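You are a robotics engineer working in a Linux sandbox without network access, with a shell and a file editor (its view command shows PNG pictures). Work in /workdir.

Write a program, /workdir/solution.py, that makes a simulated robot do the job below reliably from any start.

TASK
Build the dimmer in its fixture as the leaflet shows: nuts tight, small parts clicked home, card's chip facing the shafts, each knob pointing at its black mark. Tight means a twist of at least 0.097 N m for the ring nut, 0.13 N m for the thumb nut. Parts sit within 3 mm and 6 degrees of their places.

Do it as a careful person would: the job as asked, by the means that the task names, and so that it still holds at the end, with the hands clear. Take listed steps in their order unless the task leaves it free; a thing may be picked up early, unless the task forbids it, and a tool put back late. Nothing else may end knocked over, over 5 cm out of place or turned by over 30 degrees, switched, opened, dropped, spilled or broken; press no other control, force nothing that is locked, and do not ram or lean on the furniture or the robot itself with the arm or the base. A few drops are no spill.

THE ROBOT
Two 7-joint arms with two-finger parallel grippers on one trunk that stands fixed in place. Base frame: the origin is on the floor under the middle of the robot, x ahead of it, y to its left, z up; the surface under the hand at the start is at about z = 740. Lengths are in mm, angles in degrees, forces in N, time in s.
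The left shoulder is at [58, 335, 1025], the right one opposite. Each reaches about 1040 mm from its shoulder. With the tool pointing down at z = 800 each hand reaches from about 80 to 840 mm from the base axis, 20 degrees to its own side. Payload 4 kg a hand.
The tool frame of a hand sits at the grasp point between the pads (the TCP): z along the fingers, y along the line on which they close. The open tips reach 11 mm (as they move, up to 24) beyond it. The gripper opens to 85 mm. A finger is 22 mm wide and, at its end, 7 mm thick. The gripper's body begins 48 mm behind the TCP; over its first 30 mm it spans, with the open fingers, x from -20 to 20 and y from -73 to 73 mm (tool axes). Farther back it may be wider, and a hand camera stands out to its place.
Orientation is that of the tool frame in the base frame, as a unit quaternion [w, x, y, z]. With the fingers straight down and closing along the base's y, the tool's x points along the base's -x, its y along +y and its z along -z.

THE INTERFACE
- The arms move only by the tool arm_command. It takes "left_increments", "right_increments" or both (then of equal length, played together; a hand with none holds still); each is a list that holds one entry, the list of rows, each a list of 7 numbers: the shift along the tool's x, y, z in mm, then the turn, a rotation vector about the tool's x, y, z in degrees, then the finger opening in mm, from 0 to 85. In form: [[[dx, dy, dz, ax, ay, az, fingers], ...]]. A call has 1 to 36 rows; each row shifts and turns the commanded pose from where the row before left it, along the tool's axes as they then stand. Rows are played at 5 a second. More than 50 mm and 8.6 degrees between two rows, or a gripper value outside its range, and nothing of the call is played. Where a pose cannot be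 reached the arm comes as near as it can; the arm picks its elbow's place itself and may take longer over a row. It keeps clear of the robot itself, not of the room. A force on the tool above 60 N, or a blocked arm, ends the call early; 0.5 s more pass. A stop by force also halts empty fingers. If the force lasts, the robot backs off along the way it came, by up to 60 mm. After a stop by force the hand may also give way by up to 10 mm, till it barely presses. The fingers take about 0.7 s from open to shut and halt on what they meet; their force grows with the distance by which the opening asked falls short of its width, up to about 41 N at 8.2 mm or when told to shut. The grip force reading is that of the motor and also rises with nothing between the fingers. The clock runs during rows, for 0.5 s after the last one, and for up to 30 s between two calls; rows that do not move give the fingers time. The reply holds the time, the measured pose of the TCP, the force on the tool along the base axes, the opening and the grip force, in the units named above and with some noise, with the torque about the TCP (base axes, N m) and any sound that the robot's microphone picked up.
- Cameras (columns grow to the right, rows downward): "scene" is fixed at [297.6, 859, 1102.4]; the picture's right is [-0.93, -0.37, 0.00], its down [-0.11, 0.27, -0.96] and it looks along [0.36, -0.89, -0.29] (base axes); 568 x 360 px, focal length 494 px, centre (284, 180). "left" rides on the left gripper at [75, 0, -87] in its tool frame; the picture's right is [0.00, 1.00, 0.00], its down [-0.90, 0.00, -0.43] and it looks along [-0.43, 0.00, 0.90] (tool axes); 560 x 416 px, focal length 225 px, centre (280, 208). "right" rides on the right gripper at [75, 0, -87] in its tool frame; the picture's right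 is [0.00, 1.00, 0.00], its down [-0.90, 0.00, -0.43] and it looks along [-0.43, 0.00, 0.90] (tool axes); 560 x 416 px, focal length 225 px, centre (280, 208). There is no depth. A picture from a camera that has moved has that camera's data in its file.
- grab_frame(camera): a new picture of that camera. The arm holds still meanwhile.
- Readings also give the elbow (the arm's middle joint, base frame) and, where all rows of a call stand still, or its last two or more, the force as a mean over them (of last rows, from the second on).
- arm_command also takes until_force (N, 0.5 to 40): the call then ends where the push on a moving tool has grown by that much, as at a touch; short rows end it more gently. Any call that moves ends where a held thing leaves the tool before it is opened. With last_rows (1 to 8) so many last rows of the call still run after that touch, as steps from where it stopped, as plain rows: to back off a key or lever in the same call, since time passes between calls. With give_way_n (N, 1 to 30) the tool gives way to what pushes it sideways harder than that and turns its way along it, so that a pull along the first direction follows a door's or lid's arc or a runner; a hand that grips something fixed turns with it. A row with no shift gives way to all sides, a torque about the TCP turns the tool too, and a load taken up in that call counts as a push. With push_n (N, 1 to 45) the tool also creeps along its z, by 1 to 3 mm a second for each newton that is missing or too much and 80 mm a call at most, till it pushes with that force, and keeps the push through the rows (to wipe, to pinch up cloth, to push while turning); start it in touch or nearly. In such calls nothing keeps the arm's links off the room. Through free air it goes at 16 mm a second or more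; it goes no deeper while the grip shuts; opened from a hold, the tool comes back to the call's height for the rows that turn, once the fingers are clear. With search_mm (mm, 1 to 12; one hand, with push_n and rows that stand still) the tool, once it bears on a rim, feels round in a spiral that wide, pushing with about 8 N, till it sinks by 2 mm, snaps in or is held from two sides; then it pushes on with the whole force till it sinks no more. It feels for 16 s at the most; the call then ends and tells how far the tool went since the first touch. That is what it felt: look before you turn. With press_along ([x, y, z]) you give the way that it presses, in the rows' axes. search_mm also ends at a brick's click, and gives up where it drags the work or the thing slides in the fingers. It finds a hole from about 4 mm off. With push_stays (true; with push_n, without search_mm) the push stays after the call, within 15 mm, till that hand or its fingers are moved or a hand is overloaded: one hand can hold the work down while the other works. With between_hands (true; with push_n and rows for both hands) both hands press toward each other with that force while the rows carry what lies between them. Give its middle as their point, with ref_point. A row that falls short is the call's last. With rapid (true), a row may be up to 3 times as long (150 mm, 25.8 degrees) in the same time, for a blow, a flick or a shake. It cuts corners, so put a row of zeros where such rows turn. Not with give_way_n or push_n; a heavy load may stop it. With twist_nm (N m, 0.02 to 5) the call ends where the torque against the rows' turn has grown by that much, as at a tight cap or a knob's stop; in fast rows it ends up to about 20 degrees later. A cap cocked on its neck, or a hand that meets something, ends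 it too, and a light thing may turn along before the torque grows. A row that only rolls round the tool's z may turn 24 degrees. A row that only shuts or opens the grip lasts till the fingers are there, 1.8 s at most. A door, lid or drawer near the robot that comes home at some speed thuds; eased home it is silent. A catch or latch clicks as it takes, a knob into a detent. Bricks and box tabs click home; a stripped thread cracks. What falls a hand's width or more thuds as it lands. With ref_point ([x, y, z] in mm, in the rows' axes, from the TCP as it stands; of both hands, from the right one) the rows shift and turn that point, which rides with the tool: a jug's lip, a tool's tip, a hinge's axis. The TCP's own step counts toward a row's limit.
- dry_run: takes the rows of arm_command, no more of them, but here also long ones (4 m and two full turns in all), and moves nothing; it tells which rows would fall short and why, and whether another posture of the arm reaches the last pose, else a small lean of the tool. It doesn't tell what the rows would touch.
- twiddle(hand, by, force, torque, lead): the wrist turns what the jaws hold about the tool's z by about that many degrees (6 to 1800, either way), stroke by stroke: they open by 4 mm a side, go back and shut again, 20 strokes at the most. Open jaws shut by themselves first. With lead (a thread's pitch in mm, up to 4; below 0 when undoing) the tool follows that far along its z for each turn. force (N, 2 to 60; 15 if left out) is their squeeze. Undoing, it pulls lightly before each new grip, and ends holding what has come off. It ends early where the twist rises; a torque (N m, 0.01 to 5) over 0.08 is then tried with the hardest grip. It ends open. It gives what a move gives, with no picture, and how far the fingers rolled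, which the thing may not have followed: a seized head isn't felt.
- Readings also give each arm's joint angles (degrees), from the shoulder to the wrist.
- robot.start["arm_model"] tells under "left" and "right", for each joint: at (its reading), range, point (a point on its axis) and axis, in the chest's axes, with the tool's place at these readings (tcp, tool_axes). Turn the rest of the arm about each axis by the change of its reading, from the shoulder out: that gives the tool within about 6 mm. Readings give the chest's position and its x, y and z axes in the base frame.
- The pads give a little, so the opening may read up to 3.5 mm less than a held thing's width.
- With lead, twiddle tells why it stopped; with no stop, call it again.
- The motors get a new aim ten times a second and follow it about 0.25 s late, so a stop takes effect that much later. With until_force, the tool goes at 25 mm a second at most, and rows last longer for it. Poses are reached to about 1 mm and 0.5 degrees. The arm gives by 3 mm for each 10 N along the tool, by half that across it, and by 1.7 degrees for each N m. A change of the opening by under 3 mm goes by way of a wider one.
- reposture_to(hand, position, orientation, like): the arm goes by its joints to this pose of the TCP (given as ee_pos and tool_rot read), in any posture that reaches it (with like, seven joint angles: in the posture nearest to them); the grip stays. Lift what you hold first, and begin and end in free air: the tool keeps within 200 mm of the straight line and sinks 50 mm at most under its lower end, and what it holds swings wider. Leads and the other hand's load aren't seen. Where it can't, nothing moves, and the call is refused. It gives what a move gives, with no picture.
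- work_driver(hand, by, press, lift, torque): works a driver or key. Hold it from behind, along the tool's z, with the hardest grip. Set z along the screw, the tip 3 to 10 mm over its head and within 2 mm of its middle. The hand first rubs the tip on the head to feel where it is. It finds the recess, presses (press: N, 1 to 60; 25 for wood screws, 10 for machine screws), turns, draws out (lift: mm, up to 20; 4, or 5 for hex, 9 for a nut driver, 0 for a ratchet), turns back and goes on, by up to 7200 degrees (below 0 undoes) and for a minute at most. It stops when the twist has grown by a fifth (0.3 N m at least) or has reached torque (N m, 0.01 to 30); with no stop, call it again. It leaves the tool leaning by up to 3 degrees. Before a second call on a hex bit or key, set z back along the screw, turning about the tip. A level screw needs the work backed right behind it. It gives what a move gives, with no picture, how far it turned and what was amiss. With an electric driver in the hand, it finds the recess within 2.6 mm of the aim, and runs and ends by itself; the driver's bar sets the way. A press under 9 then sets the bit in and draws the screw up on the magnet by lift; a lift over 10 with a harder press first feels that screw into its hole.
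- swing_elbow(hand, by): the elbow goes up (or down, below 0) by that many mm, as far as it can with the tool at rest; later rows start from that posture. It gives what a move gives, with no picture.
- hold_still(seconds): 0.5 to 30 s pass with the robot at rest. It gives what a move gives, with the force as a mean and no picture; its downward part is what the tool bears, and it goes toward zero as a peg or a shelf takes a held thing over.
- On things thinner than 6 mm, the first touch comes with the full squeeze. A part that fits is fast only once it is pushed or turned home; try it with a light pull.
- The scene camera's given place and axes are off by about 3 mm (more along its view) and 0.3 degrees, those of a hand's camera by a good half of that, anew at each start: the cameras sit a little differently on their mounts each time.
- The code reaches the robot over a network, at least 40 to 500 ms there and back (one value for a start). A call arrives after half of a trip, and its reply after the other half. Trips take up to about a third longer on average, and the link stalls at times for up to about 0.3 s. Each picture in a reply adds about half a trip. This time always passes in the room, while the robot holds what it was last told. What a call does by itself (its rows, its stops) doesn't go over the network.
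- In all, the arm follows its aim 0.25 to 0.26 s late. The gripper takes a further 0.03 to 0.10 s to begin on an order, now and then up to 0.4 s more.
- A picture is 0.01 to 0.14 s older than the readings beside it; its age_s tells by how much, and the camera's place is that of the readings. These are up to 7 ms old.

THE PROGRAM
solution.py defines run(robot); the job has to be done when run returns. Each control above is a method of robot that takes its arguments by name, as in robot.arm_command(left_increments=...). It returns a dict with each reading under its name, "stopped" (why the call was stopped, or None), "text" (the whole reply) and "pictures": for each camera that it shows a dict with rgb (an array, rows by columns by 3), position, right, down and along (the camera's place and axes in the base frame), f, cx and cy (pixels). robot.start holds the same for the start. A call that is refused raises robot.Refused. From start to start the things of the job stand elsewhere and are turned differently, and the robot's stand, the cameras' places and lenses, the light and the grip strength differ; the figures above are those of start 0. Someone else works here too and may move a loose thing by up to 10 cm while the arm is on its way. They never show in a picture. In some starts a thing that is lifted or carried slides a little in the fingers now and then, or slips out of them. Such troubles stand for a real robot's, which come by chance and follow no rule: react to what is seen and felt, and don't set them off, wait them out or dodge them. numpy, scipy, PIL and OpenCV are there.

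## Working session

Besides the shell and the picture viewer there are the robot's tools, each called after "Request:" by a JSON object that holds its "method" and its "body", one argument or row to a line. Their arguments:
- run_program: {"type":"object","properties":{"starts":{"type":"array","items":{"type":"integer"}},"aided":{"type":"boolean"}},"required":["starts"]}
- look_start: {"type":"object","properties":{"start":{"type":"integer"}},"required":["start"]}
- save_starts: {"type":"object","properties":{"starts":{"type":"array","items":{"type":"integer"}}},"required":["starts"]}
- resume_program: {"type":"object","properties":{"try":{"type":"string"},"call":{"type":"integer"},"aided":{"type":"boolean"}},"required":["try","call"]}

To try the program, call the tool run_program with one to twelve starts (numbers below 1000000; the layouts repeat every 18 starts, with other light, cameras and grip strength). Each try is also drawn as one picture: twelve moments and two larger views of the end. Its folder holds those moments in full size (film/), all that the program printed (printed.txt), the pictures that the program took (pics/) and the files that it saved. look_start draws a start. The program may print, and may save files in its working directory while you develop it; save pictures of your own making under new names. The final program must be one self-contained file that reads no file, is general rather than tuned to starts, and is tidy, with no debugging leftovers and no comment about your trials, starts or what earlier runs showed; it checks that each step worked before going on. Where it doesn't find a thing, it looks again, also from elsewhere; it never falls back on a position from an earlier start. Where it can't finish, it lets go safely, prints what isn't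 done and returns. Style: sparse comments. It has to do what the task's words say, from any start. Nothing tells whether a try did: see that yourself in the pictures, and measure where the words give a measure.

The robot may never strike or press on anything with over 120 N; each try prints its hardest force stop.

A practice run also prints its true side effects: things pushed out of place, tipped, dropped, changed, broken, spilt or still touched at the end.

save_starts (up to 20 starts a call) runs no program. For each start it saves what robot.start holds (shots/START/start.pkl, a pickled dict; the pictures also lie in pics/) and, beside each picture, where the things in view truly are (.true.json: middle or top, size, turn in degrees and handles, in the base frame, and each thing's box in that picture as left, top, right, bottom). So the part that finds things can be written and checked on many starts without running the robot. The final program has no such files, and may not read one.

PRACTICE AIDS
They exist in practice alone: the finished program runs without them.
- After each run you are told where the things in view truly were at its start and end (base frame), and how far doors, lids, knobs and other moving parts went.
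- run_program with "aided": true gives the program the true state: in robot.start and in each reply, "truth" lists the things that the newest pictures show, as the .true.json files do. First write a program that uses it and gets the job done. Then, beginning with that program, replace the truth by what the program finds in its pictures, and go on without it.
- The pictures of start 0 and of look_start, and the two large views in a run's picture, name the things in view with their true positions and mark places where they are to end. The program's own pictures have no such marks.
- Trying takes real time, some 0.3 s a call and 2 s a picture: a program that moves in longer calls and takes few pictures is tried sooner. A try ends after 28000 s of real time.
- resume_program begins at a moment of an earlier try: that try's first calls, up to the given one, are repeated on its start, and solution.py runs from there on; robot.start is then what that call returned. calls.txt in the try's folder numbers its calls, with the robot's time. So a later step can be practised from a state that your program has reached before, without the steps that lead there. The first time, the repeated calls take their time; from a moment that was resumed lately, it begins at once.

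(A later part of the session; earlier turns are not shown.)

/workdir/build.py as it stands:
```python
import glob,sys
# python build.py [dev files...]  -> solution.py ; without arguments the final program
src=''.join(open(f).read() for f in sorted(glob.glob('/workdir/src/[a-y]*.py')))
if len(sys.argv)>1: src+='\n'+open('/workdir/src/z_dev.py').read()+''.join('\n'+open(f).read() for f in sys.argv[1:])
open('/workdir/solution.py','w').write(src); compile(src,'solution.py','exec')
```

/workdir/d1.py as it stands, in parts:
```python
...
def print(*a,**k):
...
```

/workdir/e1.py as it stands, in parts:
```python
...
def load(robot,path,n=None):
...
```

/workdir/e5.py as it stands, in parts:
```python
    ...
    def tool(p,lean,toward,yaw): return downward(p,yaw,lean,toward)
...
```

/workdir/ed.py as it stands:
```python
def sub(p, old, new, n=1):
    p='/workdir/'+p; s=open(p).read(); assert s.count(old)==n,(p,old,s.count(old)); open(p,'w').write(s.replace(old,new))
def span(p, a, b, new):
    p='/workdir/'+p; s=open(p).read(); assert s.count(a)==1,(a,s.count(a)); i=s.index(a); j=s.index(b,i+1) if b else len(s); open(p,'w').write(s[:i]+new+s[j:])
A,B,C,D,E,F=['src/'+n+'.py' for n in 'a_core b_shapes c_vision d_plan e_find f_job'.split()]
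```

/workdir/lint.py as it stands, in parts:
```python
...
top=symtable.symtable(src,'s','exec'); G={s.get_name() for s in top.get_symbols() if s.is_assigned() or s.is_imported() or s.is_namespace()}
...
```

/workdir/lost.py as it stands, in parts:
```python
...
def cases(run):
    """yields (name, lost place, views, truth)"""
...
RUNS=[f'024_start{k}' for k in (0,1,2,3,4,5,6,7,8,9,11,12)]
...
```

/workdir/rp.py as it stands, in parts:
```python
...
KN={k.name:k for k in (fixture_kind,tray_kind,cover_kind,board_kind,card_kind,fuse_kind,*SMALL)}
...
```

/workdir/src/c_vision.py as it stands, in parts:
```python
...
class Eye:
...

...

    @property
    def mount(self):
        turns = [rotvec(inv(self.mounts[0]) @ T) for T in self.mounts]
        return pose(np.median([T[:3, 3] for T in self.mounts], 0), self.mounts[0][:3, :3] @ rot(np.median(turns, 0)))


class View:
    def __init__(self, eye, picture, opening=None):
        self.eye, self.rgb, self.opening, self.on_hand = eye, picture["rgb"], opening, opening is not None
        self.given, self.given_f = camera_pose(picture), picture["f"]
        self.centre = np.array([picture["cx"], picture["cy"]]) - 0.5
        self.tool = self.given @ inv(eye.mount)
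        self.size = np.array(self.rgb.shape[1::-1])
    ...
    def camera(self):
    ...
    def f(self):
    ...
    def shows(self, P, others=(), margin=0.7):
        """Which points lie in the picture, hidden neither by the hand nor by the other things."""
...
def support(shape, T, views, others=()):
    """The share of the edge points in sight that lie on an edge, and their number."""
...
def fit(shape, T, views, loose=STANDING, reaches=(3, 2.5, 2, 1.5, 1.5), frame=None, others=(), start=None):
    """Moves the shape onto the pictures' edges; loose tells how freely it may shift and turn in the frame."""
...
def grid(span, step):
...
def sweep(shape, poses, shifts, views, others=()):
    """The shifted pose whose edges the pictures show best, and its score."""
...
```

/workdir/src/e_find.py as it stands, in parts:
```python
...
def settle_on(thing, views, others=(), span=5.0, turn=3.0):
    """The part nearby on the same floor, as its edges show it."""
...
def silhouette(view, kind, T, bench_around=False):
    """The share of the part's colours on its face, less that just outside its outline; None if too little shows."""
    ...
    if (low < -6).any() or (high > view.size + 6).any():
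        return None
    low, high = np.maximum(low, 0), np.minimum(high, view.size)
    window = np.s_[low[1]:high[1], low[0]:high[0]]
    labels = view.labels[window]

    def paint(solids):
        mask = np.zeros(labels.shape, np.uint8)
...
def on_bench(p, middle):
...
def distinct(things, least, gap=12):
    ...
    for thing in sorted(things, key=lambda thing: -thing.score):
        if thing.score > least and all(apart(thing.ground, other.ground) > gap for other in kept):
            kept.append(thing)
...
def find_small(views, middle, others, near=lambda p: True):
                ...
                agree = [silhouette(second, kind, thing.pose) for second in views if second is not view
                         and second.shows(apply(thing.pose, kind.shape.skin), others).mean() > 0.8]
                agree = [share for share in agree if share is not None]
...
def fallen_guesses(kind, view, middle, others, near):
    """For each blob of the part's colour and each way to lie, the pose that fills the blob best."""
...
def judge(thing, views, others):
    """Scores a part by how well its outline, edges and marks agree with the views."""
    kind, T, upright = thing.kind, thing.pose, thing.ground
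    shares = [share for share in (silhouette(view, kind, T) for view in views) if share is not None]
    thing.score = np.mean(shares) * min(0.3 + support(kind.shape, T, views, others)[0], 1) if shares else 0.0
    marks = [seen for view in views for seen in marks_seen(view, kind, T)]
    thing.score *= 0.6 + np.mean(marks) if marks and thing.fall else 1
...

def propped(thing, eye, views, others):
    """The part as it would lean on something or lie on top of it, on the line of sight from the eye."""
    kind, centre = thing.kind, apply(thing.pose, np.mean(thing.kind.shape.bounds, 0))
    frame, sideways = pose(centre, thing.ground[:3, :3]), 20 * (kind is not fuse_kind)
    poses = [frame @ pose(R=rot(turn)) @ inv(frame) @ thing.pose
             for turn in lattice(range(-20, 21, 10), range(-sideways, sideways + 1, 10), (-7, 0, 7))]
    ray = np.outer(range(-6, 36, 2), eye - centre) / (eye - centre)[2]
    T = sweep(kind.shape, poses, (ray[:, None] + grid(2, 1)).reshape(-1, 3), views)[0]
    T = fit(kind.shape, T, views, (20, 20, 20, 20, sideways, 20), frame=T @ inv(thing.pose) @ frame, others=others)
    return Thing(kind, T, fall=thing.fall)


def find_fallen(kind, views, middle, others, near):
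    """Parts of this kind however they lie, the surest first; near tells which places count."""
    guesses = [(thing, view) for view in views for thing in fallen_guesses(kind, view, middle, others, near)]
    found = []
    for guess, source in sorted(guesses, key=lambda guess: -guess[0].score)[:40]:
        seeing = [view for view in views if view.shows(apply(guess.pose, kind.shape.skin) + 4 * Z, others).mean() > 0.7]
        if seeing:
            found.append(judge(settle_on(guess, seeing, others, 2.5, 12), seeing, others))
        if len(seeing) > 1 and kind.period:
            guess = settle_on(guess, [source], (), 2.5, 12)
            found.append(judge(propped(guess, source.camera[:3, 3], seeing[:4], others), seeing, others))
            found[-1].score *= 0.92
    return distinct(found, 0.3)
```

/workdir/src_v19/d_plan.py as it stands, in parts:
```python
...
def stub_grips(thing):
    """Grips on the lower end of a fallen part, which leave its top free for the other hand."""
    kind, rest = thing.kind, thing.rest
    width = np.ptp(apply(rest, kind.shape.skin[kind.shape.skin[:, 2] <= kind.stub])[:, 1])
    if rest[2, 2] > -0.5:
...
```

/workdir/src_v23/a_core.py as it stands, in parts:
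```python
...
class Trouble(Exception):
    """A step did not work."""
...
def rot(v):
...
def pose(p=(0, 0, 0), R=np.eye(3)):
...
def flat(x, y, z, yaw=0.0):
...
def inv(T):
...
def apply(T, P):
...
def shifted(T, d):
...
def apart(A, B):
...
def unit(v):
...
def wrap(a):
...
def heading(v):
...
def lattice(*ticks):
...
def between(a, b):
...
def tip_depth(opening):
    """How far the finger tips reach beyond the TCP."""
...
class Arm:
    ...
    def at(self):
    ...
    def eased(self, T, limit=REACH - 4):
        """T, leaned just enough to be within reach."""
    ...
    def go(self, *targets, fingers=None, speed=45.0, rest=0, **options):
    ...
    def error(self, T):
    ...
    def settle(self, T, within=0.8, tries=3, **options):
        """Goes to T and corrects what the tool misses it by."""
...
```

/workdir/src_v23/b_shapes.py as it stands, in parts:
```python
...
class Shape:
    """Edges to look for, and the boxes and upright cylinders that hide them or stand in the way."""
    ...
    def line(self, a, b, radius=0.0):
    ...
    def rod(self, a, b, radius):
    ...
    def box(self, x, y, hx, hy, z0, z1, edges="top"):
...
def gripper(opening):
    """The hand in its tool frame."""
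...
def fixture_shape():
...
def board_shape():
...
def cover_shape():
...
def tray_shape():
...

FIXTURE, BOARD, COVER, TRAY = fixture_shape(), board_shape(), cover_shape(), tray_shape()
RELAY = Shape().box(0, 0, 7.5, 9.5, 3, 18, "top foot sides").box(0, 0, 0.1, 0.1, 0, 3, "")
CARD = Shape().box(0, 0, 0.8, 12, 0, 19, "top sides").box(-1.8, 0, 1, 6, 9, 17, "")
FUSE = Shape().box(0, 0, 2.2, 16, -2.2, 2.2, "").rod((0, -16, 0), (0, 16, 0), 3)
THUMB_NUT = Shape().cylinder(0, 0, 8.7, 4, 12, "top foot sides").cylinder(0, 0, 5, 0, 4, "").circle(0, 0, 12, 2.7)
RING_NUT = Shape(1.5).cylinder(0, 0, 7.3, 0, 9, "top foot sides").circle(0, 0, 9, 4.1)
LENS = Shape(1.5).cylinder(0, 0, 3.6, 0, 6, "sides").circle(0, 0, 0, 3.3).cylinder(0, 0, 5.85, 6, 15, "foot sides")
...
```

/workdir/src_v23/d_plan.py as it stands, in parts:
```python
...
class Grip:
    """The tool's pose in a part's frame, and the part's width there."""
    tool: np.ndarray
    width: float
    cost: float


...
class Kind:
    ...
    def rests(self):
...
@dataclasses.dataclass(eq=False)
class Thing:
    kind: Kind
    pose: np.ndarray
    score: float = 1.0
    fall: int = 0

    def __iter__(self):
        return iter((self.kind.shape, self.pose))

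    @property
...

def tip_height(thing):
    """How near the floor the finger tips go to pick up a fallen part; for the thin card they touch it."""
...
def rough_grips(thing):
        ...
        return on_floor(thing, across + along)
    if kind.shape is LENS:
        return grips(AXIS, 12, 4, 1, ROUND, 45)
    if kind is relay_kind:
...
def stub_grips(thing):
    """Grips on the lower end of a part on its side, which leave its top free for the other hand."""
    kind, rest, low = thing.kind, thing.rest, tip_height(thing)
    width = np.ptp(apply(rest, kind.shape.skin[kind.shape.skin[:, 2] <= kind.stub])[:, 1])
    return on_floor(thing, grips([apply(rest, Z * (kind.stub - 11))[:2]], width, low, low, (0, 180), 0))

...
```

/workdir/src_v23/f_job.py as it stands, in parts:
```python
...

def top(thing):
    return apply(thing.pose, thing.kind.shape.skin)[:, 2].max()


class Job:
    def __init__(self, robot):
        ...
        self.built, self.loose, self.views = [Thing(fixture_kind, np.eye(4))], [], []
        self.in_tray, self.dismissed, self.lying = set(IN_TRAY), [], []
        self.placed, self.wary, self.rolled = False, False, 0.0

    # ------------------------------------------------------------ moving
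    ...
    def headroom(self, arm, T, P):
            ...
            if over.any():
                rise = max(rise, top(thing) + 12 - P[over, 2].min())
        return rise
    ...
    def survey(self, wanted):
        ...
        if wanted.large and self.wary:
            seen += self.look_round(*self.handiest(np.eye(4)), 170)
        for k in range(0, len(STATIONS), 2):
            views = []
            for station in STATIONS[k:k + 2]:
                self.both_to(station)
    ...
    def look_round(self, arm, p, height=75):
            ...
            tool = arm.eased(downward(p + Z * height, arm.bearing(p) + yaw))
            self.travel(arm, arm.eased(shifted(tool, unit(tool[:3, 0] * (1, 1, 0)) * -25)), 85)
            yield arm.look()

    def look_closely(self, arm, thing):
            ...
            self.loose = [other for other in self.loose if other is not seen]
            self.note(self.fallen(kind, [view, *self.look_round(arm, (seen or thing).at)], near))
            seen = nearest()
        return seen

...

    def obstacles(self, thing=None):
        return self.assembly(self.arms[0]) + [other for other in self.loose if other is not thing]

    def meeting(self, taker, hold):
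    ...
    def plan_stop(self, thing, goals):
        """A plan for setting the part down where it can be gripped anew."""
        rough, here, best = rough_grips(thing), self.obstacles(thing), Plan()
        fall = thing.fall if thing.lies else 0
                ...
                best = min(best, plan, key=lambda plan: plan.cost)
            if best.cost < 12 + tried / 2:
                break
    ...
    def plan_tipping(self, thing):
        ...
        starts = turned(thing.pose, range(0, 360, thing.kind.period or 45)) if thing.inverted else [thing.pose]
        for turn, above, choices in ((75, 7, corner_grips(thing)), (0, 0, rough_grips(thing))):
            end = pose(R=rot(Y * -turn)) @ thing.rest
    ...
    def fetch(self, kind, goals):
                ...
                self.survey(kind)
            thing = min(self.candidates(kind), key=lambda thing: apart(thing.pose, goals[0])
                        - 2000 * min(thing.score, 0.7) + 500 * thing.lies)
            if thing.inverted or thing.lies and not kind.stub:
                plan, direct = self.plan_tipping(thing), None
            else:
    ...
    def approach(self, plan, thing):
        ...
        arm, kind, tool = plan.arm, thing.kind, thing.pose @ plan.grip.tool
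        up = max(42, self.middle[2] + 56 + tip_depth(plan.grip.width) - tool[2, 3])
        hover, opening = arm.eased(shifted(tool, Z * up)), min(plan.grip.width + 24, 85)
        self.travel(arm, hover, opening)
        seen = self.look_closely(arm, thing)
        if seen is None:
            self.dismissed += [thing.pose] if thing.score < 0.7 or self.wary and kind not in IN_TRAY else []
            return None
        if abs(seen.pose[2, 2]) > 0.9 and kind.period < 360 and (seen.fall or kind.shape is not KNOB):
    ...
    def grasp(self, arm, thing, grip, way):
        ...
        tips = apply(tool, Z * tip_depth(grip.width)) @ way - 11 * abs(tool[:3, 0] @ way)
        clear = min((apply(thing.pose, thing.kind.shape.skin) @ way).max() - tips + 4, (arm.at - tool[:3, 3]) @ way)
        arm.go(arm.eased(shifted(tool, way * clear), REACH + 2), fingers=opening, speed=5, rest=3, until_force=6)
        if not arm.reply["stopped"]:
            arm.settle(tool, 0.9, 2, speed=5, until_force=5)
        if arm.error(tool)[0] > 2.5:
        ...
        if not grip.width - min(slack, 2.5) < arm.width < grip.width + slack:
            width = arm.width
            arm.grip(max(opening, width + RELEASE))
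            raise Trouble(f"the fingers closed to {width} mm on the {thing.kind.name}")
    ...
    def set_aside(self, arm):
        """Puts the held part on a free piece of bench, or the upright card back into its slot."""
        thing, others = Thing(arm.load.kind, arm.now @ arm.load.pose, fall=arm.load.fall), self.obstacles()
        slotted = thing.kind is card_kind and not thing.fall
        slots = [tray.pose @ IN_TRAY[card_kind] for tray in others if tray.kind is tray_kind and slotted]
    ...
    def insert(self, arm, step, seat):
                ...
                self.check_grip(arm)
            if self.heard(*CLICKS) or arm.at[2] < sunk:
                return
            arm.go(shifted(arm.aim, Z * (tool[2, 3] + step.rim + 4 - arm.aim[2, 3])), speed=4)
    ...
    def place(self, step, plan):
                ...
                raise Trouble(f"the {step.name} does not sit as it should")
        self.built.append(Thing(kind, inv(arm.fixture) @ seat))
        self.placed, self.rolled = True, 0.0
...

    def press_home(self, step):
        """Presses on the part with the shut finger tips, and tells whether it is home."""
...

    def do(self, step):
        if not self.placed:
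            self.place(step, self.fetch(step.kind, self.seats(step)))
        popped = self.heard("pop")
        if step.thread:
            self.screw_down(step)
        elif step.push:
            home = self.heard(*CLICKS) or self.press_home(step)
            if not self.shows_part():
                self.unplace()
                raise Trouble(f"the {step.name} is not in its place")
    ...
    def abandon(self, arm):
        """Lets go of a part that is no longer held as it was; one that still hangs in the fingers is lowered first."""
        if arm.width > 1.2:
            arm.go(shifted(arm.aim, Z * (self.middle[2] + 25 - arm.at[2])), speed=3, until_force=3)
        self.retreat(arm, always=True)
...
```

View /workdir/v/a.png

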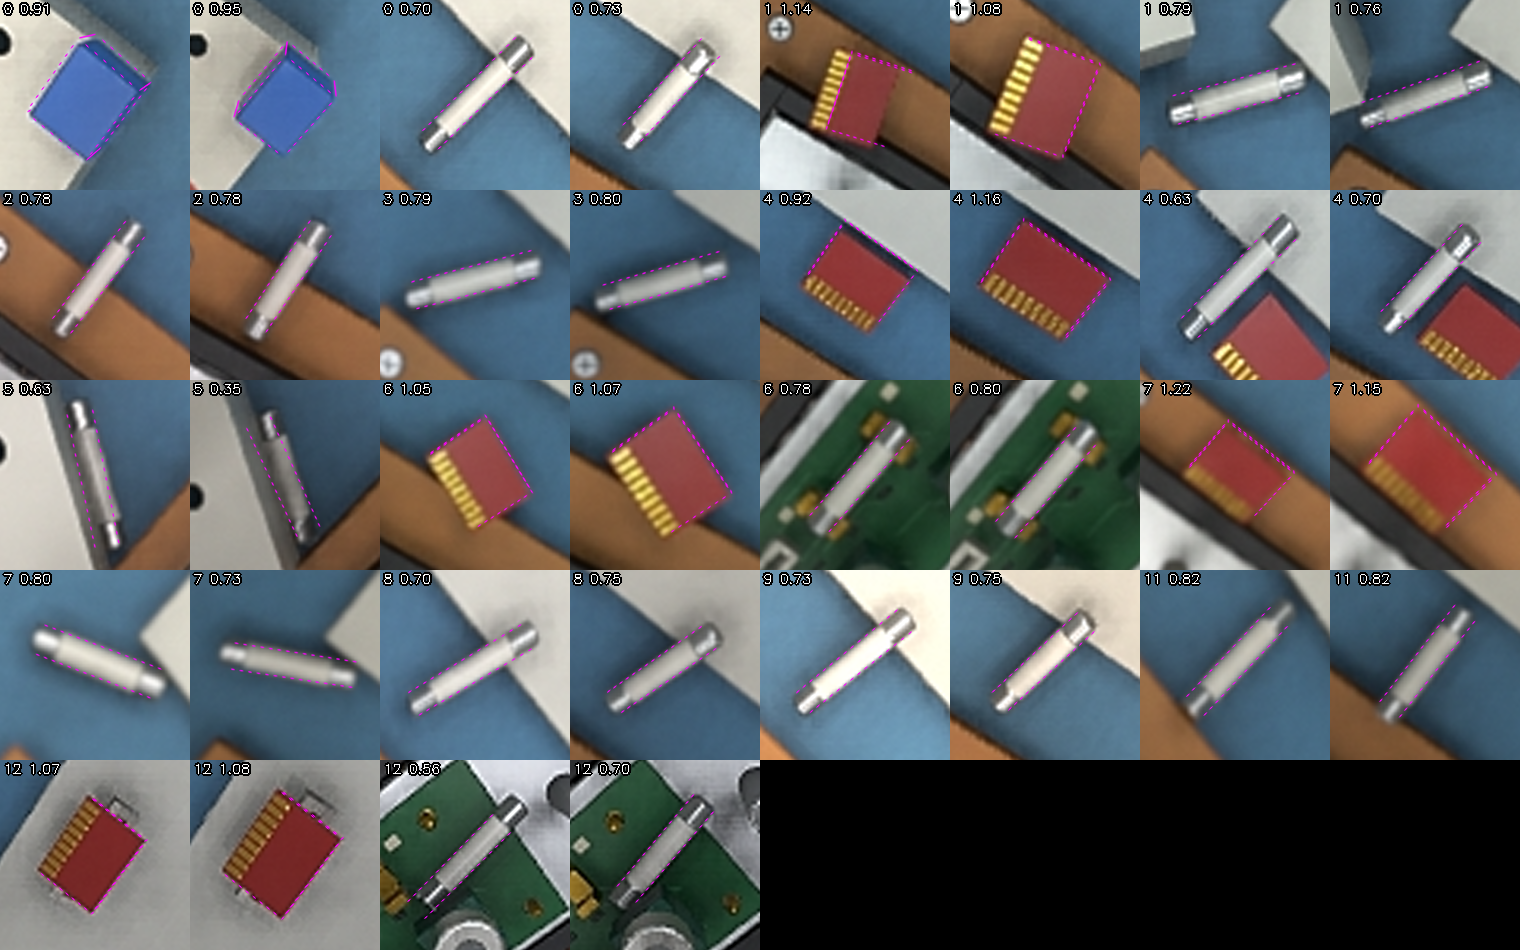

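```bash
cd /workdir && cat > e71.py <<'E'
from ed import *
sub(B,'''CARD = Shape().box(0, 0, 0.8, 12, 0, 19, "top sides")''','''CARD = Shape().box(0, 0, 0.8, 12, 0, 19, "top foot sides")''')
sub(B,'''FUSE = Shape().box(0, 0, 2.2, 16, -2.2, 2.2, "").rod((0, -16, 0), (0, 16, 0), 3)
''','')
sub(B,'''FIXTURE, BOARD, COVER, TRAY = fixture_shape(), board_shape(), cover_shape(), tray_shape()
''','''def fuse_shape():
    shape = Shape(0.8).box(0, 0, 2.2, 16, -2.2, 2.2, "").rod((0, -10, 0), (0, 10, 0), 3)
    for s in (-1, 1):
        shape.rod((0, 10 * s, 0), (0, 16 * s, 0), 2.6).line((-2, 16 * s, 1), (2, 16 * s, 1))
        shape.line((-2, 10 * s, 2.6), (2, 10 * s, 2.6))
    return shape


FIXTURE, BOARD, COVER, TRAY, FUSE = fixture_shape(), board_shape(), cover_shape(), tray_shape(), fuse_shape()
''')
sub(E,'''    shares = [share for share in (silhouette(view, kind, T) for view in views) if share is not None]
    thing.score = np.mean(shares) * min(0.3 + support(kind.shape, T, views, others)[0], 1) if shares else 0.0
''','''
    def outlined(U):
        return np.mean([share for share in (silhouette(view, kind, U) for view in views) if share is not None] or 0)

    thing.score = outlined(T) * min(0.3 + support(kind.shape, T, views, others)[0], 1)
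    if kind is fuse_kind:
        thing.score -= max(0, *(outlined(T @ pose(Y * y)) for y in (-32, 32)))  # a stripe that goes on is no fuse
''')
span(E,'def find_fallen(',None,'''def find_fallen(kind, views, middle, others, near):
    """Parts of this kind however they lie, the surest first; near tells which places count."""
    guesses = [(thing, view) for view in views for thing in fallen_guesses(kind, view, middle, others, near)]
    found = []
    for guess, source in sorted(guesses, key=lambda guess: -guess[0].score)[:40]:
        seeing = [view for view in views if view.shows(apply(guess.pose, kind.shape.skin) + 4 * Z, others).mean() > 0.7]
        if seeing:
            found.append(judge(settle_on(guess, seeing, others, 2.5, 12), seeing, others)); found[-1].tag='flat'; found[-1].seeing=seeing
        if len(seeing) > 1 and kind.period:
            guess = settle_on(guess, [source], (), 2.5, 12)
            found.append(judge(propped(guess, source.camera[:3, 3], seeing[:4], others), seeing, others)); found[-1].tag='prop'; found[-1].seeing=seeing
    return found
''')
E
python e71.py && cat > t74.py <<'E'
from lost import *
import sys
def cen(t): return apply(t.pose,np.mean(t.kind.shape.bounds,0))
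for run in RUNS:
    for name,p,V,t in cases(run):
        if len(sys.argv)>1 and name not in sys.argv[1:]: continue
        k=KN[name]; c=np.array(t['centre']); v=V[0]; large=[x for x in v.large if x.at[2]>700]
        taken=[x for x in v.built+v.loose if not x.kind.large and x.score>.75]
        for tag,W in (('far',V[:-3]),('near',V[-3:])):
            t0=time.time(); f=find_fallen(k,W,v.F[:3,3],large,lambda q:on_bench(q,v.F[:3,3]) and (tag=='far' or np.linalg.norm(q-c)<150) and clearance(q[None],taken)>3)
            f.sort(key=lambda x:-x.score)
            hit=[x for x in f if np.linalg.norm(cen(x)-c)<15]; miss=distinct([x for x in f if x not in hit],.4)
            s=f'{run[9:]:3}{name:5}{tag[0]} '
            for g in ('flat','prop'):
              for x in [x for x in hit if x.tag==g][:1]:
                P=apply(x.pose,k.shape.skin)
                s+=f'| {g[0]} {x.score:.2f} sup {support(k.shape,x.pose,x.seeing,large)[0]:.2f} pen {min(clearance(P,large),P[:,2].min()-v.F[2,3]):.1f} d={(cen(x)-c).round(1)} '+(f'lean {between(x.ground[:3,2],Z):.0f} ' if g=='prop' else '')
            print(s,'| false',*[(round(float(x.score),2),*(cen(x)-v.F[:3,3]).astype(int).tolist()) for x in miss[:2]])
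E
python t74.py 2>&1 | sed -e 's/, / /g' -e 's/  */ /g'
```

```text
0 relayf | f 0.91 sup 0.65 pen 0.0 d=[ 0.4 0.5 -0.1] | p 0.97 sup 0.70 pen -0.0 d=[ 0.5 0.3 -0.1] lean 4 | false
0 relayn | f 0.95 sup 0.73 pen 0.0 d=[-0.2 0.2 -0.1] | p 0.95 sup 0.75 pen 1.4 d=[-0.1 0.2 1.4] lean 1 | false
0 fuse f | f 0.58 sup 0.58 pen -1.7 d=[-0.9 0.2 -3.8] | p 0.77 sup 0.72 pen 1.5 d=[0.1 0.3 0.4] lean 7 | false
0 fuse n | f 0.72 sup 0.64 pen -1.7 d=[-1. -0.1 -3.8] | p 0.77 sup 0.74 pen -1.2 d=[-0.1 0.1 -0.3] lean 17 | false (0.45 41 -226 4)
1 card f | f 1.08 sup 0.71 pen -2.8 d=[-0.5 1.3 -3. ] | p 1.13 sup 0.74 pen -0.2 d=[0.5 0.7 0.7] lean 16 | false (0.6 -116 -4 0)
1 card n | f 1.09 sup 0.68 pen -2.8 d=[-0.7 1.1 -3. ] | p 1.13 sup 0.72 pen 0.0 d=[0.3 0.8 0.8] lean 17 | false
1 fuse f | f 0.80 sup 0.63 pen 0.0 d=[ 0.3 -0.1 -1.6] | p 0.82 sup 0.65 pen -1.3 d=[ 0.2 -0.3 -1.3] lean 6 | false
1 fuse n | f 0.79 sup 0.65 pen -0.0 d=[-0.1 -0.2 -1.6] | p 0.83 sup 0.74 pen 0.1 d=[ 0.2 -0.2 -0.1] lean 3 | false (0.56 -17 -120 14)
2 fuse f | f 0.73 sup 0.63 pen 0.1 d=[ 0.4 -1.2 -1.6] | p 0.83 sup 0.70 pen 1.3 d=[ 0.4 -0.7 -0.3] lean 5 | false (0.59 -330 -152 2) (0.43 42 -224 3)
2 fuse n | f 0.72 sup 0.61 pen -1.2 d=[ 0.1 -1.2 -2.8] | p 0.81 sup 0.69 pen 1.2 d=[ 0.5 -1. -0.4] lean 5 | false (0.43 42 -224 4)
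3 fuse f | f 0.79 sup 0.62 pen 0.0 d=[ 1.2 -0.6 -1.2] | p 0.92 sup 0.69 pen 0.7 d=[ 1.5 -0.2 0.7] lean 4 | false
3 fuse n | f 0.84 sup 0.62 pen 0.0 d=[ 0.7 -0.5 -1.2] | p 0.91 sup 0.70 pen 0.6 d=[ 1.2 -0.4 0.4] lean 4 | false (0.4 42 -223 4)
4 card f | f 1.17 sup 0.81 pen 0.0 d=[ 0.6 -0.5 -1.2] | p 1.18 sup 0.83 pen -0.3 d=[ 0.6 -0.4 -0.7] lean 5 | false (0.41 -70 -177 3)
4 card n | f 1.18 sup 0.79 pen -0.0 d=[ 0.6 -0.4 -1.2] | p 1.18 sup 0.79 pen -0.6 d=[ 0.6 -0.3 -1.3] lean 3 | false
4 fuse f | f 0.55 sup 0.55 pen -1.8 d=[-0.2 -1.3 -4.8] | p 0.71 sup 0.69 pen 0.5 d=[ 0.4 -0.7 -0.5] lean 5 | false (0.51 -323 -158 2)
4 fuse n | f 0.70 sup 0.66 pen -1.8 d=[-0.7 -1.1 -4.8] | p 0.74 sup 0.71 pen -1.1 d=[ 0.2 -1. -1.3] lean 17 | false
5 fuse f | f 0.60 sup 0.57 pen -0.7 d=[ 0.1 0.6 -0.8] | p 0.21 sup 0.66 pen -2.9 d=[ 1.3 3.5 -1.7] lean 4 | false
5 fuse n | f 0.45 sup 0.53 pen -1.0 d=[-0.7 1. -0.8] | false
6 card f | f 1.05 sup 0.77 pen -2.6 d=[-1. -0.5 -2.7] | p 1.13 sup 0.81 pen 0.2 d=[-0.9 -0.5 0. ] lean 16 | false (0.62 -119 -17 4)
6 card n | f 1.07 sup 0.73 pen -2.6 d=[-0.9 -0.4 -2.7] | p 1.11 sup 0.79 pen -0.3 d=[-0.9 -0.4 -0.3] lean 17 | false
6 fuse f | f 0.54 sup 0.58 pen -2.7 d=[-3.3 -0.9 -9.7] | p 0.66 sup 0.66 pen -1.3 d=[-1.1 0.6 -1.1] lean 11 | false
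6 fuse n | f 0.38 sup 0.58 pen -2.5 d=[-3.3 1. -9.7] | p 0.73 sup 0.74 pen 1.7 d=[-1. 0.2 0.5] lean 5 | false (0.43 -11 -111 16)
7 card f | f 1.06 sup 0.62 pen 0.1 d=[ 0.1 -1. -0.2] | p 1.12 sup 0.72 pen 0.7 d=[ 0.7 -0.9 2.1] lean 8 | false (0.69 -115 -293 3)
7 card n | f 1.06 sup 0.66 pen 0.1 d=[-0. -0.8 -0.2] | p 1.11 sup 0.72 pen 0.6 d=[ 0.4 -0.7 0.9] lean 5 | false
7 fuse f | f 0.82 sup 0.64 pen 0.0 d=[-0.5 -1.3 -0.8] | p 0.84 sup 0.67 pen -2.7 d=[-0.2 -0.9 1.3] lean 18 | false (0.45 14 0 26) (0.41 41 -224 3)
7 fuse n | f 0.81 sup 0.58 pen 0.0 d=[-0.8 -1. -0.8] | p 0.88 sup 0.66 pen 0.6 d=[-0.4 -0.9 1.1] lean 5 | false (0.5 -42 -195 2) (0.47 42 -224 6)
8 fuse f | f 0.54 sup 0.56 pen -1.8 d=[-1. 1.2 -3.9] | p 0.77 sup 0.70 pen 1.4 d=[0.1 1.6 0.9] lean 5 | false (0.56 -32 -358 0)
8 fuse n | f 0.75 sup 0.64 pen -1.8 d=[-1.2 0.9 -3.9] | p 0.81 sup 0.73 pen -0.9 d=[-0.3 1.1 -1.1] lean 2 | false
9 fuse f | f 0.63 sup 0.61 pen -1.7 d=[ 0.2 0.1 -4.1] | p 0.79 sup 0.72 pen 1.5 d=[ 0.9 0.1 -0.2] lean 8 | false
9 fuse n | f 0.76 sup 0.68 pen -1.7 d=[ 0.2 -0. -4.1] | p 0.78 sup 0.71 pen -1.7 d=[ 0.8 0. -1.6] lean 15 | false (0.62 34 -107 14) (0.54 41 -226 2)
11 fuse f | f 0.58 sup 0.56 pen 0.0 d=[-0.2 -0.4 -4.1] | p 0.88 sup 0.71 pen 1.0 d=[ 0.4 -0.8 0. ] lean 11 | false
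11 fuse n | f 0.67 sup 0.54 pen 0.0 d=[-0.7 -0.9 -4.1] | p 0.87 sup 0.69 pen 0.3 d=[ 0.3 -0.3 0.1] lean 14 | false (0.49 -41 -196 3) (0.45 34 -109 15)
12 card f | f 1.00 sup 0.66 pen -2.9 d=[ 0.6 -0.4 -6.4] | p 1.17 sup 0.88 pen -1.0 d=[ 1. 0.6 -0.2] lean 16 | false
12 card n | f 0.89 sup 0.62 pen -2.9 d=[ 0.7 0.9 -6.4] | p 1.18 sup 0.87 pen -1.2 d=[ 1. 0.4 -0.5] lean 16 | false (0.58 -73 -324 3)
12 fuse f | f 0.55 sup 0.63 pen 0.0 d=[-0.3 6.3 -1.5] | p 0.48 sup 0.59 pen 1.0 d=[ 1. 0.4 -0.3] lean 1 | false
12 fuse n | f 0.68 sup 0.72 pen 0.0 d=[ 0.7 0.4 -1.5] | p 0.69 sup 0.74 pen -0.5 d=[ 0.8 0.7 -1. ] lean 6 | false
```

```bash
cd /workdir && cat > e72.py <<'E'
from ed import *
# ---- finder
span(E,'def propped(',None,'''def propped(thing, eye, views, others):
    """The part as it would lean on something or lie on top of it, on the line of sight from the eye."""
    kind, centre = thing.kind, thing.centre
    frame, sideways = pose(centre, thing.ground[:3, :3]), 20 * (kind is not fuse_kind)
    poses = [frame @ pose(R=rot(turn)) @ inv(frame) @ thing.pose
             for turn in lattice(range(-20, 21, 10), range(-sideways, sideways + 1, 10), (-7, 0, 7))]
    ray = np.outer(range(-6, 36, 2), eye - centre) / (eye - centre)[2]
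    T = sweep(kind.shape, poses, (ray[:, None] + grid(2, 1)).reshape(-1, 3), views)[0]
    T = fit(kind.shape, T, views, (20, 20, 20, 20, sideways, 20), frame=T @ inv(thing.pose) @ frame, others=others)
    return Thing(kind, T, fall=thing.fall, askew=True)


def find_fallen(kind, views, middle, others, near):
    """Parts of this kind however they lie, the surest first; near tells which places count."""
    guesses = [(thing, view) for view in views for thing in fallen_guesses(kind, view, middle, others, near)]
    found = []
    for guess, source in sorted(guesses, key=lambda guess: -guess[0].score)[:40]:
        seeing = [view for view in views if view.shows(guess.skin + 4 * Z, others).mean() > 0.7]
        if not seeing:
            continue
        thing = judge(settle_on(guess, seeing, others, 2.5, 12), seeing, others)
        found.append(thing)
        if len(seeing) > 1 and kind.period:
            leaning = propped(settle_on(guess, [source], (), 2.5, 12), source.camera[:3, 3], seeing[:4], others)
            cuts_in = (thing.fall or kind is fuse_kind) and clearance(thing.skin, others) < -1.3
            if cuts_in or leaning.centre[2] > thing.centre[2] + 3:
                found.append(judge(leaning, seeing, others))
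                thing.score *= 0.8 if cuts_in else 1
    return distinct(found, 0.3)
''')
sub(E,'''all(apart(thing.ground, other.ground) > gap for other in kept)''','''all(apart(thing.ground, other.ground) > gap for other in kept)''')
# ---- parts
sub(D,'''    """The tool's pose in a part's frame, and the part's width there."""
    tool: np.ndarray
    width: float
    cost: float
''','''    """The tool's pose in a part's frame, and the part's width there; in a makeshift grip the part may turn."""
    tool: np.ndarray
    width: float
    cost: float
    makeshift: bool = False
''')
sub(D,'''class Thing:
    kind: Kind
    pose: np.ndarray
    score: float = 1.0
    fall: int = 0
''','''class Thing:
    """A part as it was seen. It is askew if it rests on no floor; seer is the arm that saw it from all sides."""
    kind: Kind
    pose: np.ndarray
    score: float = 1.0
    fall: int = 0
    askew: bool = False
    seer: Arm = None
''')
sub(D,'''    @property
    def rest(self):
        return self.kind.rests[self.fall]
''','''    @property
    def centre(self):
        return apply(self.pose, np.mean(self.kind.shape.bounds, 0))

    @property
    def skin(self):
        return apply(self.pose, self.kind.shape.skin)

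    @property
    def rest(self):
        return self.kind.rests[self.fall]
''')
span(D,'def tip_height(','    if kind.shape is LENS:\n        return grips(AXIS, 12, 4','''def makeshift_grips(thing, table, others):
    """Level grips from any side on a fallen part, with the finger tips as low as the things around it allow."""
    found = []
    for yaw, x in lattice(range(0, 180, 15), range(-12, 13, 3)):
        frame = flat(*thing.centre[:2], table, heading(thing.ground[:3, 0]) + yaw)
        P = apply(inv(frame), thing.skin)
        covered = min(P[:, 0].max(), x + 11) - max(P[:, 0].min(), x - 11)
        if covered < 4:
            continue
        P = P[abs(P[:, 0] - x) < 12]
        y, width = (P[:, 1].min() + P[:, 1].max()) / 2, np.ptp(P[:, 1])
        soles = lattice(np.arange(-12.5, 13, 2.5), np.outer((-1, 1), width / 2 + np.arange(1, 14, 3)).ravel(), [0])
        low = max(np.floor(P[:, 2].min()) - 2, 0) + 1
        while clearance(apply(frame, soles + (x, y, low)), others) < 0.5:
            low += 1
        bite = min(P[side * (P[:, 1] - y) > 0.35 * width, 2].max() for side in (-1, 1)) - low
        skew = abs(wrap(4 * yaw)) / (10 if thing.kind is fuse_kind else 30)
        if bite > 0:
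            found.append((8 / (1 + bite) + skew + abs(x) / 3 + 20 / covered, frame, (x, y), width, low))
    return [Grip(inv(thing.pose) @ frame @ grip.tool, width, grip.cost, True)
            for cost, frame, place, width, low in sorted(found, key=lambda choice: choice[0])[:25]
            for grip in grips([place], width, low, low, (0, 180), cost=cost)]


def rough_grips(thing, table, others):
    """For moving a part to a better place."""
    kind = thing.kind
    if thing.lies or thing.askew or kind is fuse_kind:
        return makeshift_grips(thing, table, others)
''')
sub(D,'''    kind, rest, low = thing.kind, thing.rest, tip_height(thing)
''','''    kind, rest = thing.kind, thing.rest
''')
sub(D,'''width, low, low, (0, 180), 0))''','''width, 1, 1, (0, 180), 0))''')
# ---- job
sub(F,'''def top(thing):
    return apply(thing.pose, thing.kind.shape.skin)[:, 2].max()


''','')
sub(F,'''top(thing) + 12''','''thing.skin[:, 2].max() + 12''')
sub(F,'''(apply(thing.pose, thing.kind.shape.skin) @ way)''','''(thing.skin @ way)''')
sub(E,'''second.shows(apply(thing.pose, kind.shape.skin), others)''','''second.shows(thing.skin, others)''')
sub(F,'''        self.in_tray, self.dismissed, self.lying = set(IN_TRAY), [], []
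        self.placed, self.wary, self.rolled = False, False, 0.0
''','''        self.in_tray, self.dismissed, self.lying, self.lost = set(IN_TRAY), [], [], {}
        self.placed, self.dropped, self.wary, self.rolled = False, False, False, 0.0
''')
sub(F,'''            seen += self.look_round(*self.handiest(np.eye(4)), 170)
''','''            seen += self.look_round(*self.handiest(np.eye(4)), 170)
        elif wanted in self.lost:
            seen += self.look_round(*self.handiest(flat(*self.lost[wanted][:2, 3], 0)), 110)
''')
sub(F,'''            self.travel(arm, arm.eased(shifted(tool, unit(tool[:3, 0] * (1, 1, 0)) * -25)), 85)
''','''            rise = max(self.headroom(arm, tool, gripper(85).skin) - 6, 0)
            self.travel(arm, arm.eased(shifted(tool, unit(tool[:3, 0] * (1, 1, 0)) * -25 + Z * rise)), 85)
''')
sub(F,'''            self.note(self.fallen(kind, [view, *self.look_round(arm, (seen or thing).at)], near))
            seen = nearest()
''','''            found = self.fallen(kind, [view, *self.look_round(arm, (seen or thing).at)], near)
            self.note([dataclasses.replace(new, seer=arm) for new in found])
            seen = nearest()
''')
sub(F,'''        return self.assembly(self.arms[0]) + [other for other in self.loose if other is not thing]
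''','''        stored = [other for kind in self.in_tray - {thing.kind} for other in self.candidates(kind)]
        return self.assembly(self.arms[0]) + [other for other in self.loose if other is not thing] + stored
''')
sub(F,'def obstacles(self, thing=None):','def obstacles(self, thing):')
sub(F,'''        thing, others = Thing(arm.load.kind, arm.now @ arm.load.pose, fall=arm.load.fall), self.obstacles()
''','''        thing, others = Thing(arm.load.kind, arm.now @ arm.load.pose, fall=arm.load.fall), self.obstacles(arm.load)
''')
span(F,'        rough, here, best = rough_grips(thing), self','            if best.cost < 12 + tried','''        here, best = self.obstacles(thing), Plan()
        rough, fall = rough_grips(thing, self.middle[2], here), thing.fall if thing.lies else 0
        attitude = rest = thing.kind.rests[fall]
        if any(grip.makeshift for grip in rough):
            attitude = inv(flat(*thing.centre[:2], thing.skin[:, 2].min() - 3, heading(thing.ground[:3, 0]))) @ thing.pose
        for tried, spot in enumerate(self.free_spots(thing)):
            if self.plan(Thing(thing.kind, spot @ rest, fall=fall), goals, thing).cost < 18:
                plan = choose(self.arms, rough, thing.pose, [spot @ attitude], here, here)
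                best = min(best, plan, key=lambda plan: plan.cost)
''')
sub(F,'''(0, 0, rough_grips(thing))):''','''(0, 3, rough_grips(thing, self.middle[2], here))):''')
sub(F,'''            thing = min(self.candidates(kind), key=lambda thing: apart(thing.pose, goals[0])
                        - 2000 * min(thing.score, 0.7) + 500 * thing.lies)
            if thing.inverted or thing.lies and not kind.stub:
''','''            thing = min(self.candidates(kind), key=lambda thing: -thing.score if kind not in NUTS else
                        apart(thing.pose, goals[0]) - 2000 * min(thing.score, 0.7) + 500 * thing.lies)
            if thing.askew:
                plan, direct = self.plan_stop(thing, goals), None
            elif thing.inverted or thing.lies and not kind.stub:
''')
sub(F,'''        up = max(42, self.middle[2] + 56 + tip_depth(plan.grip.width) - tool[2, 3])
''','''        up = max(42, max(self.middle[2] + 56, thing.ground[2, 3] + 50) + tip_depth(plan.grip.width) - tool[2, 3])
''')
sub(F,'''        self.travel(arm, hover, opening)
        seen = self.look_closely(arm, thing)
''','''        self.travel(arm, hover, opening)
        if plan.grip.makeshift and thing.seer is arm:
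            return thing
        seen = self.look_closely(arm, thing)
''')
sub(F,'''            return None
        if arm.error(hover)[0] > 5:
''','''            return None
        cost = posture_cost(arm, seen.pose @ plan.grip.tool, plan.grip.width + SPARE, self.obstacles(seen))
        if plan.grip.makeshift or seen.askew or cost > plan.cost + 20:
            return None
        if arm.error(hover)[0] > 5:
''')
span(F,'''        if not arm.reply["stopped"]:
            arm.settle(tool, 0.9, 2''','''            width = arm.width
''','''        touch = 2.0 * (grip.makeshift or thing.kind is card_kind and thing.lies)
        if not arm.reply["stopped"]:
            arm.settle(shifted(tool, -way * touch), 0.9, 2, speed=5, until_force=5)
        if arm.error(tool)[0] > 2.5 + touch / 2:
            raise Trouble(f"the fingers did not get round the {thing.kind.name}")
        arm.grip(0)
        slack = 6 if grip.makeshift else {fuse_kind: 1.2, cover_kind: 5}.get(thing.kind, 2)
        if not (1.2 if grip.makeshift else grip.width - min(slack, 2.5)) < arm.width < grip.width + slack:
''')
sub(F,'''            if self.heard(*CLICKS) or arm.at[2] < sunk:
''','''            if self.heard(*CLICKS) or arm.at[2] < sunk and step.kind not in (relay_kind, card_kind):
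''')
span(F,'''        self.built.append(Thing(kind, inv(arm.fixture) @ seat))''','''    def press_home''','''        self.count_in(arm, kind, seat)

    def count_in(self, arm, kind, seat):
        self.built.append(Thing(kind, inv(arm.fixture) @ seat))
        self.placed, self.rolled = True, 0.0

    def unplace(self):
        thing = self.built.pop()
        self.lost[thing.kind], self.placed = thing.pose, False

    def look_at_seat(self, step):
        """Counts a small part as placed if it has dropped right onto its seat."""
        seat, shape = inv(self.frame) @ self.seats(step)[0], step.kind.shape
        if not step.kind.large and apart(self.lost[step.kind], seat) < 25:
            arm, p = self.handiest(seat)
            views, others, seat = list(self.look_round(arm, p)), self.assembly(arm), arm.fixture @ seat
            shifts = lattice((-1, 0, 1), (-1, 0, 1), step.thread + np.arange(0, min(step.rim - 1.5, 5), 0.5))
            T = sweep(shape, [seat], shifts, views, others)[0]
            if support(shape, T, views, others)[0] > 0.55:
                self.count_in(arm, step.kind, seat)
                self.listen_anew()

''')
sub(F,'''    def do(self, step):
        if not self.placed:
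''','''    def do(self, step):
        pressed = self.placed
        if self.dropped and not self.placed:
            self.look_at_seat(step)
        self.dropped = False
        if not self.placed:
''')
sub(F,'''            if not self.shows_part():
''','''            if not self.shows_part() or pressed and not home:
''')
sub(F,'''        if arm.width > 1.2:
            arm.go(shifted(arm.aim, Z * (self.middle[2] + 25''','''        self.lost[arm.load.kind], self.dropped = inv(arm.fixture) @ arm.now @ arm.load.pose, True
        if arm.width > 1.2:
            arm.go(shifted(arm.aim, Z * (self.middle[2] + 25''')
E
python e72.py && python build.py && python lint.py; python t73.py 2>&1 | sed -e 's/np.float64//g' -e 's/, / /g' -e 's/  */ /g' | cut -c1-150
```

```text
unused local i in together
unused local xx in edges
unused local xy in edges
unused local yy in edges
unused local steep in edges
unused local T in support
unused local others in support
unused local shape in fit
unused local others in fit
unused local T in turned
unused local thing in on_floor
unused local chart in slab_guesses
unused local face in slab_guesses
unused local near in find_large
unused local roll in fit_askew
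unused local x in floor_under
unused local y in floor_under
unused local p in lambda
unused local middle in find_fallen
unused local near in find_fallen
undefined self in top
unused local arm in assembly
unused local slotted in set_aside
unused globals {'DOME', 'MARK', 'run'}
attrs on own objects not defined set()
long 1641 122
0 relay far 10s 0.91 d=[ 0.4 0.5 -0.1] fall0 lean 0 z 770..788 true [770.0 789.0] | false []
0 relay near 11s 0.95 d=[-0.2 0.2 -0.1] fall0 lean 0 z 770..788 true [770.0 789.0] | false []
0 fuse far 8s 0.77 d=[0.1 0.3 0.4] fall0 lean 7 z 742..751 true [739.0 752.0] | false [((0.39) 283 -130 2) ((0.32) 35 -308 6) ((0.31) -28 -344 6)]
0 fuse near 6s 0.77 d=[-0.1 0.1 -0.3] fall0 lean 17 z 739..753 true [739.0 752.0] | false [((0.42) 42 -225 6) ((0.38) 42 -314 6)]
1 card far 16s 1.13 d=[0.5 0.7 0.7] fall2 lean 16 z 746..756 true [744.0 755.0] | false [((0.38) -112 -9 9)]
1 card near 11s 1.13 d=[0.3 0.8 0.8] fall2 lean 17 z 746..757 true [744.0 755.0] | false []
1 fuse far 9s 0.80 d=[ 0.3 -0.1 -1.6] fall0 lean 0 z 739..744 true [739.0 747.0] | false [((0.38) -322 -157 2) ((0.35) -201 -203 2)]
1 fuse near 6s 0.79 d=[-0.1 -0.2 -1.6] fall0 lean 0 z 739..744 true [739.0 747.0] | false [((0.56) -17 -120 14) ((0.33) 41 -217 6)]
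2 fuse far 8s 0.83 d=[ 0.4 -0.7 -0.3] fall0 lean 5 z 745..752 true [745.0 753.0] | false [((0.59) -330 -152 2)]
2 fuse near 7s 0.81 d=[ 0.5 -1. -0.4] fall0 lean 5 z 745..752 true [745.0 753.0] | false [((0.39) 42 -222 6) ((0.34) 21 -120 14)]
3 fuse far 7s 0.79 d=[ 1.2 -0.6 -1.2] fall0 lean 0 z 740..744 true [739.0 748.0] | false []
3 fuse near 6s 0.84 d=[ 0.7 -0.5 -1.2] fall0 lean 0 z 740..744 true [739.0 748.0] | false [((0.39) 42 -223 6)]
4 card far 20s 1.17 d=[ 0.6 -0.4 -0.7] fall2 lean 5 z 739..744 true [740.0 744.0] | false [((0.37) -62 -180 14)]
4 card near 16s 1.18 d=[ 0.6 -0.4 -1.2] fall2 lean 0 z 739..743 true [740.0 744.0] | false [((0.34) -65 -180 10)]
4 fuse far 8s 0.71 d=[ 0.4 -0.7 -0.5] fall0 lean 5 z 742..749 true [739.0 753.0] | false [((0.51) -323 -158 2)]
4 fuse near 6s 0.74 d=[ 0.2 -1. -1.3] fall0 lean 17 z 738..752 true [739.0 753.0] | false [((0.32) 41 -224 6) ((0.3) -30 -288 12)]
5 fuse far 7s 0.60 d=[ 0.1 0.6 -0.8] fall0 lean 0 z 740..744 true [739.0 748.0] | false [((0.39) -370 -114 2) ((0.34) 41 -301 5)]
5 fuse near 5s 0.45 d=[-0.7 1. -0.8] fall0 lean 0 z 740..744 true [739.0 748.0] | false [((0.39) -32 5 14)]
6 card far 17s 1.13 d=[-0.9 -0.5 0. ] fall2 lean 16 z 740..749 true [739.0 749.0] | false [((0.52) -116 -23 6)]
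6 card near 9s 1.11 d=[-0.9 -0.4 -0.3] fall2 lean 17 z 739..749 true [739.0 749.0] | false []
6 fuse far 9s 0.66 d=[-1.1 0.6 -1.1] fall0 lean 11 z 767..777 true [768.0 777.0] | false [((0.31) -31 -349 6)]
6 fuse near 5s 0.73 d=[-1. 0.2 0.5] fall0 lean 5 z 770..777 true [768.0 777.0] | false [((0.43) -11 -111 16)]
7 card far 13s 1.06 d=[ 0.1 -1. -0.2] fall2 lean 0 z 746..750 true [746.0 750.0] | false [((0.41) -113 -294 9)]
7 card near 7s 1.06 d=[-0. -0.8 -0.2] fall2 lean 0 z 746..750 true [746.0 750.0] | false []
7 fuse far 8s 0.82 d=[-0.5 -1.3 -0.8] fall0 lean 0 z 740..744 true [739.0 747.0] | false [((0.45) 14 0 26) ((0.31) 41 -223 6)]
7 fuse near 4s 0.81 d=[-0.8 -1. -0.8] fall0 lean 0 z 740..744 true [739.0 747.0] | false [((0.47) 42 -224 6) ((0.32) -39 -195 6) ((0.32) 42 -315 6)]
8 fuse far 7s 0.77 d=[0.1 1.6 0.9] fall0 lean 5 z 743..751 true [740.0 752.0] | false []
8 fuse near 6s 0.81 d=[-0.3 1.1 -1.1] fall0 lean 2 z 742..748 true [740.0 752.0] | false [((0.3) 41 -224 6)]
9 fuse far 9s 0.79 d=[ 0.9 0.1 -0.2] fall0 lean 8 z 741..750 true [739.0 752.0] | false []
9 fuse near 7s 0.78 d=[ 0.8 0. -1.6] fall0 lean 15 z 738..751 true [739.0 752.0] | false [((0.34) 42 -221 6)]
11 fuse far 7s 0.88 d=[ 0.4 -0.8 0. ] fall0 lean 11 z 741..751 true [739.0 753.0] | false []
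11 fuse near 6s 0.87 d=[ 0.3 -0.3 0.1] fall0 lean 14 z 740..752 true [739.0 753.0] | false [((0.32) -40 -195 6)]
12 card far 8s 1.17 d=[ 1. 0.6 -0.2] fall2 lean 16 z 749..756 true [747.0 758.0] | false []
12 card near 9s 1.18 d=[ 1. 0.4 -0.5] fall2 lean 16 z 749..756 true [747.0 758.0] | false [((0.36) -72 -326 9)]
12 fuse far 7s 0.55 d=[-0.3 6.3 -1.5] fall0 lean 0 z 761..766 true [760.0 769.0] | false [((0.38) 229 -123 28) ((0.32) 42 -224 6) ((0.3) 269 -161 2)]
12 fuse near 6s 0.68 d=[ 0.7 0.4 -1.5] fall0 lean 0 z 761..766 true [760.0 769.0] | false []
```

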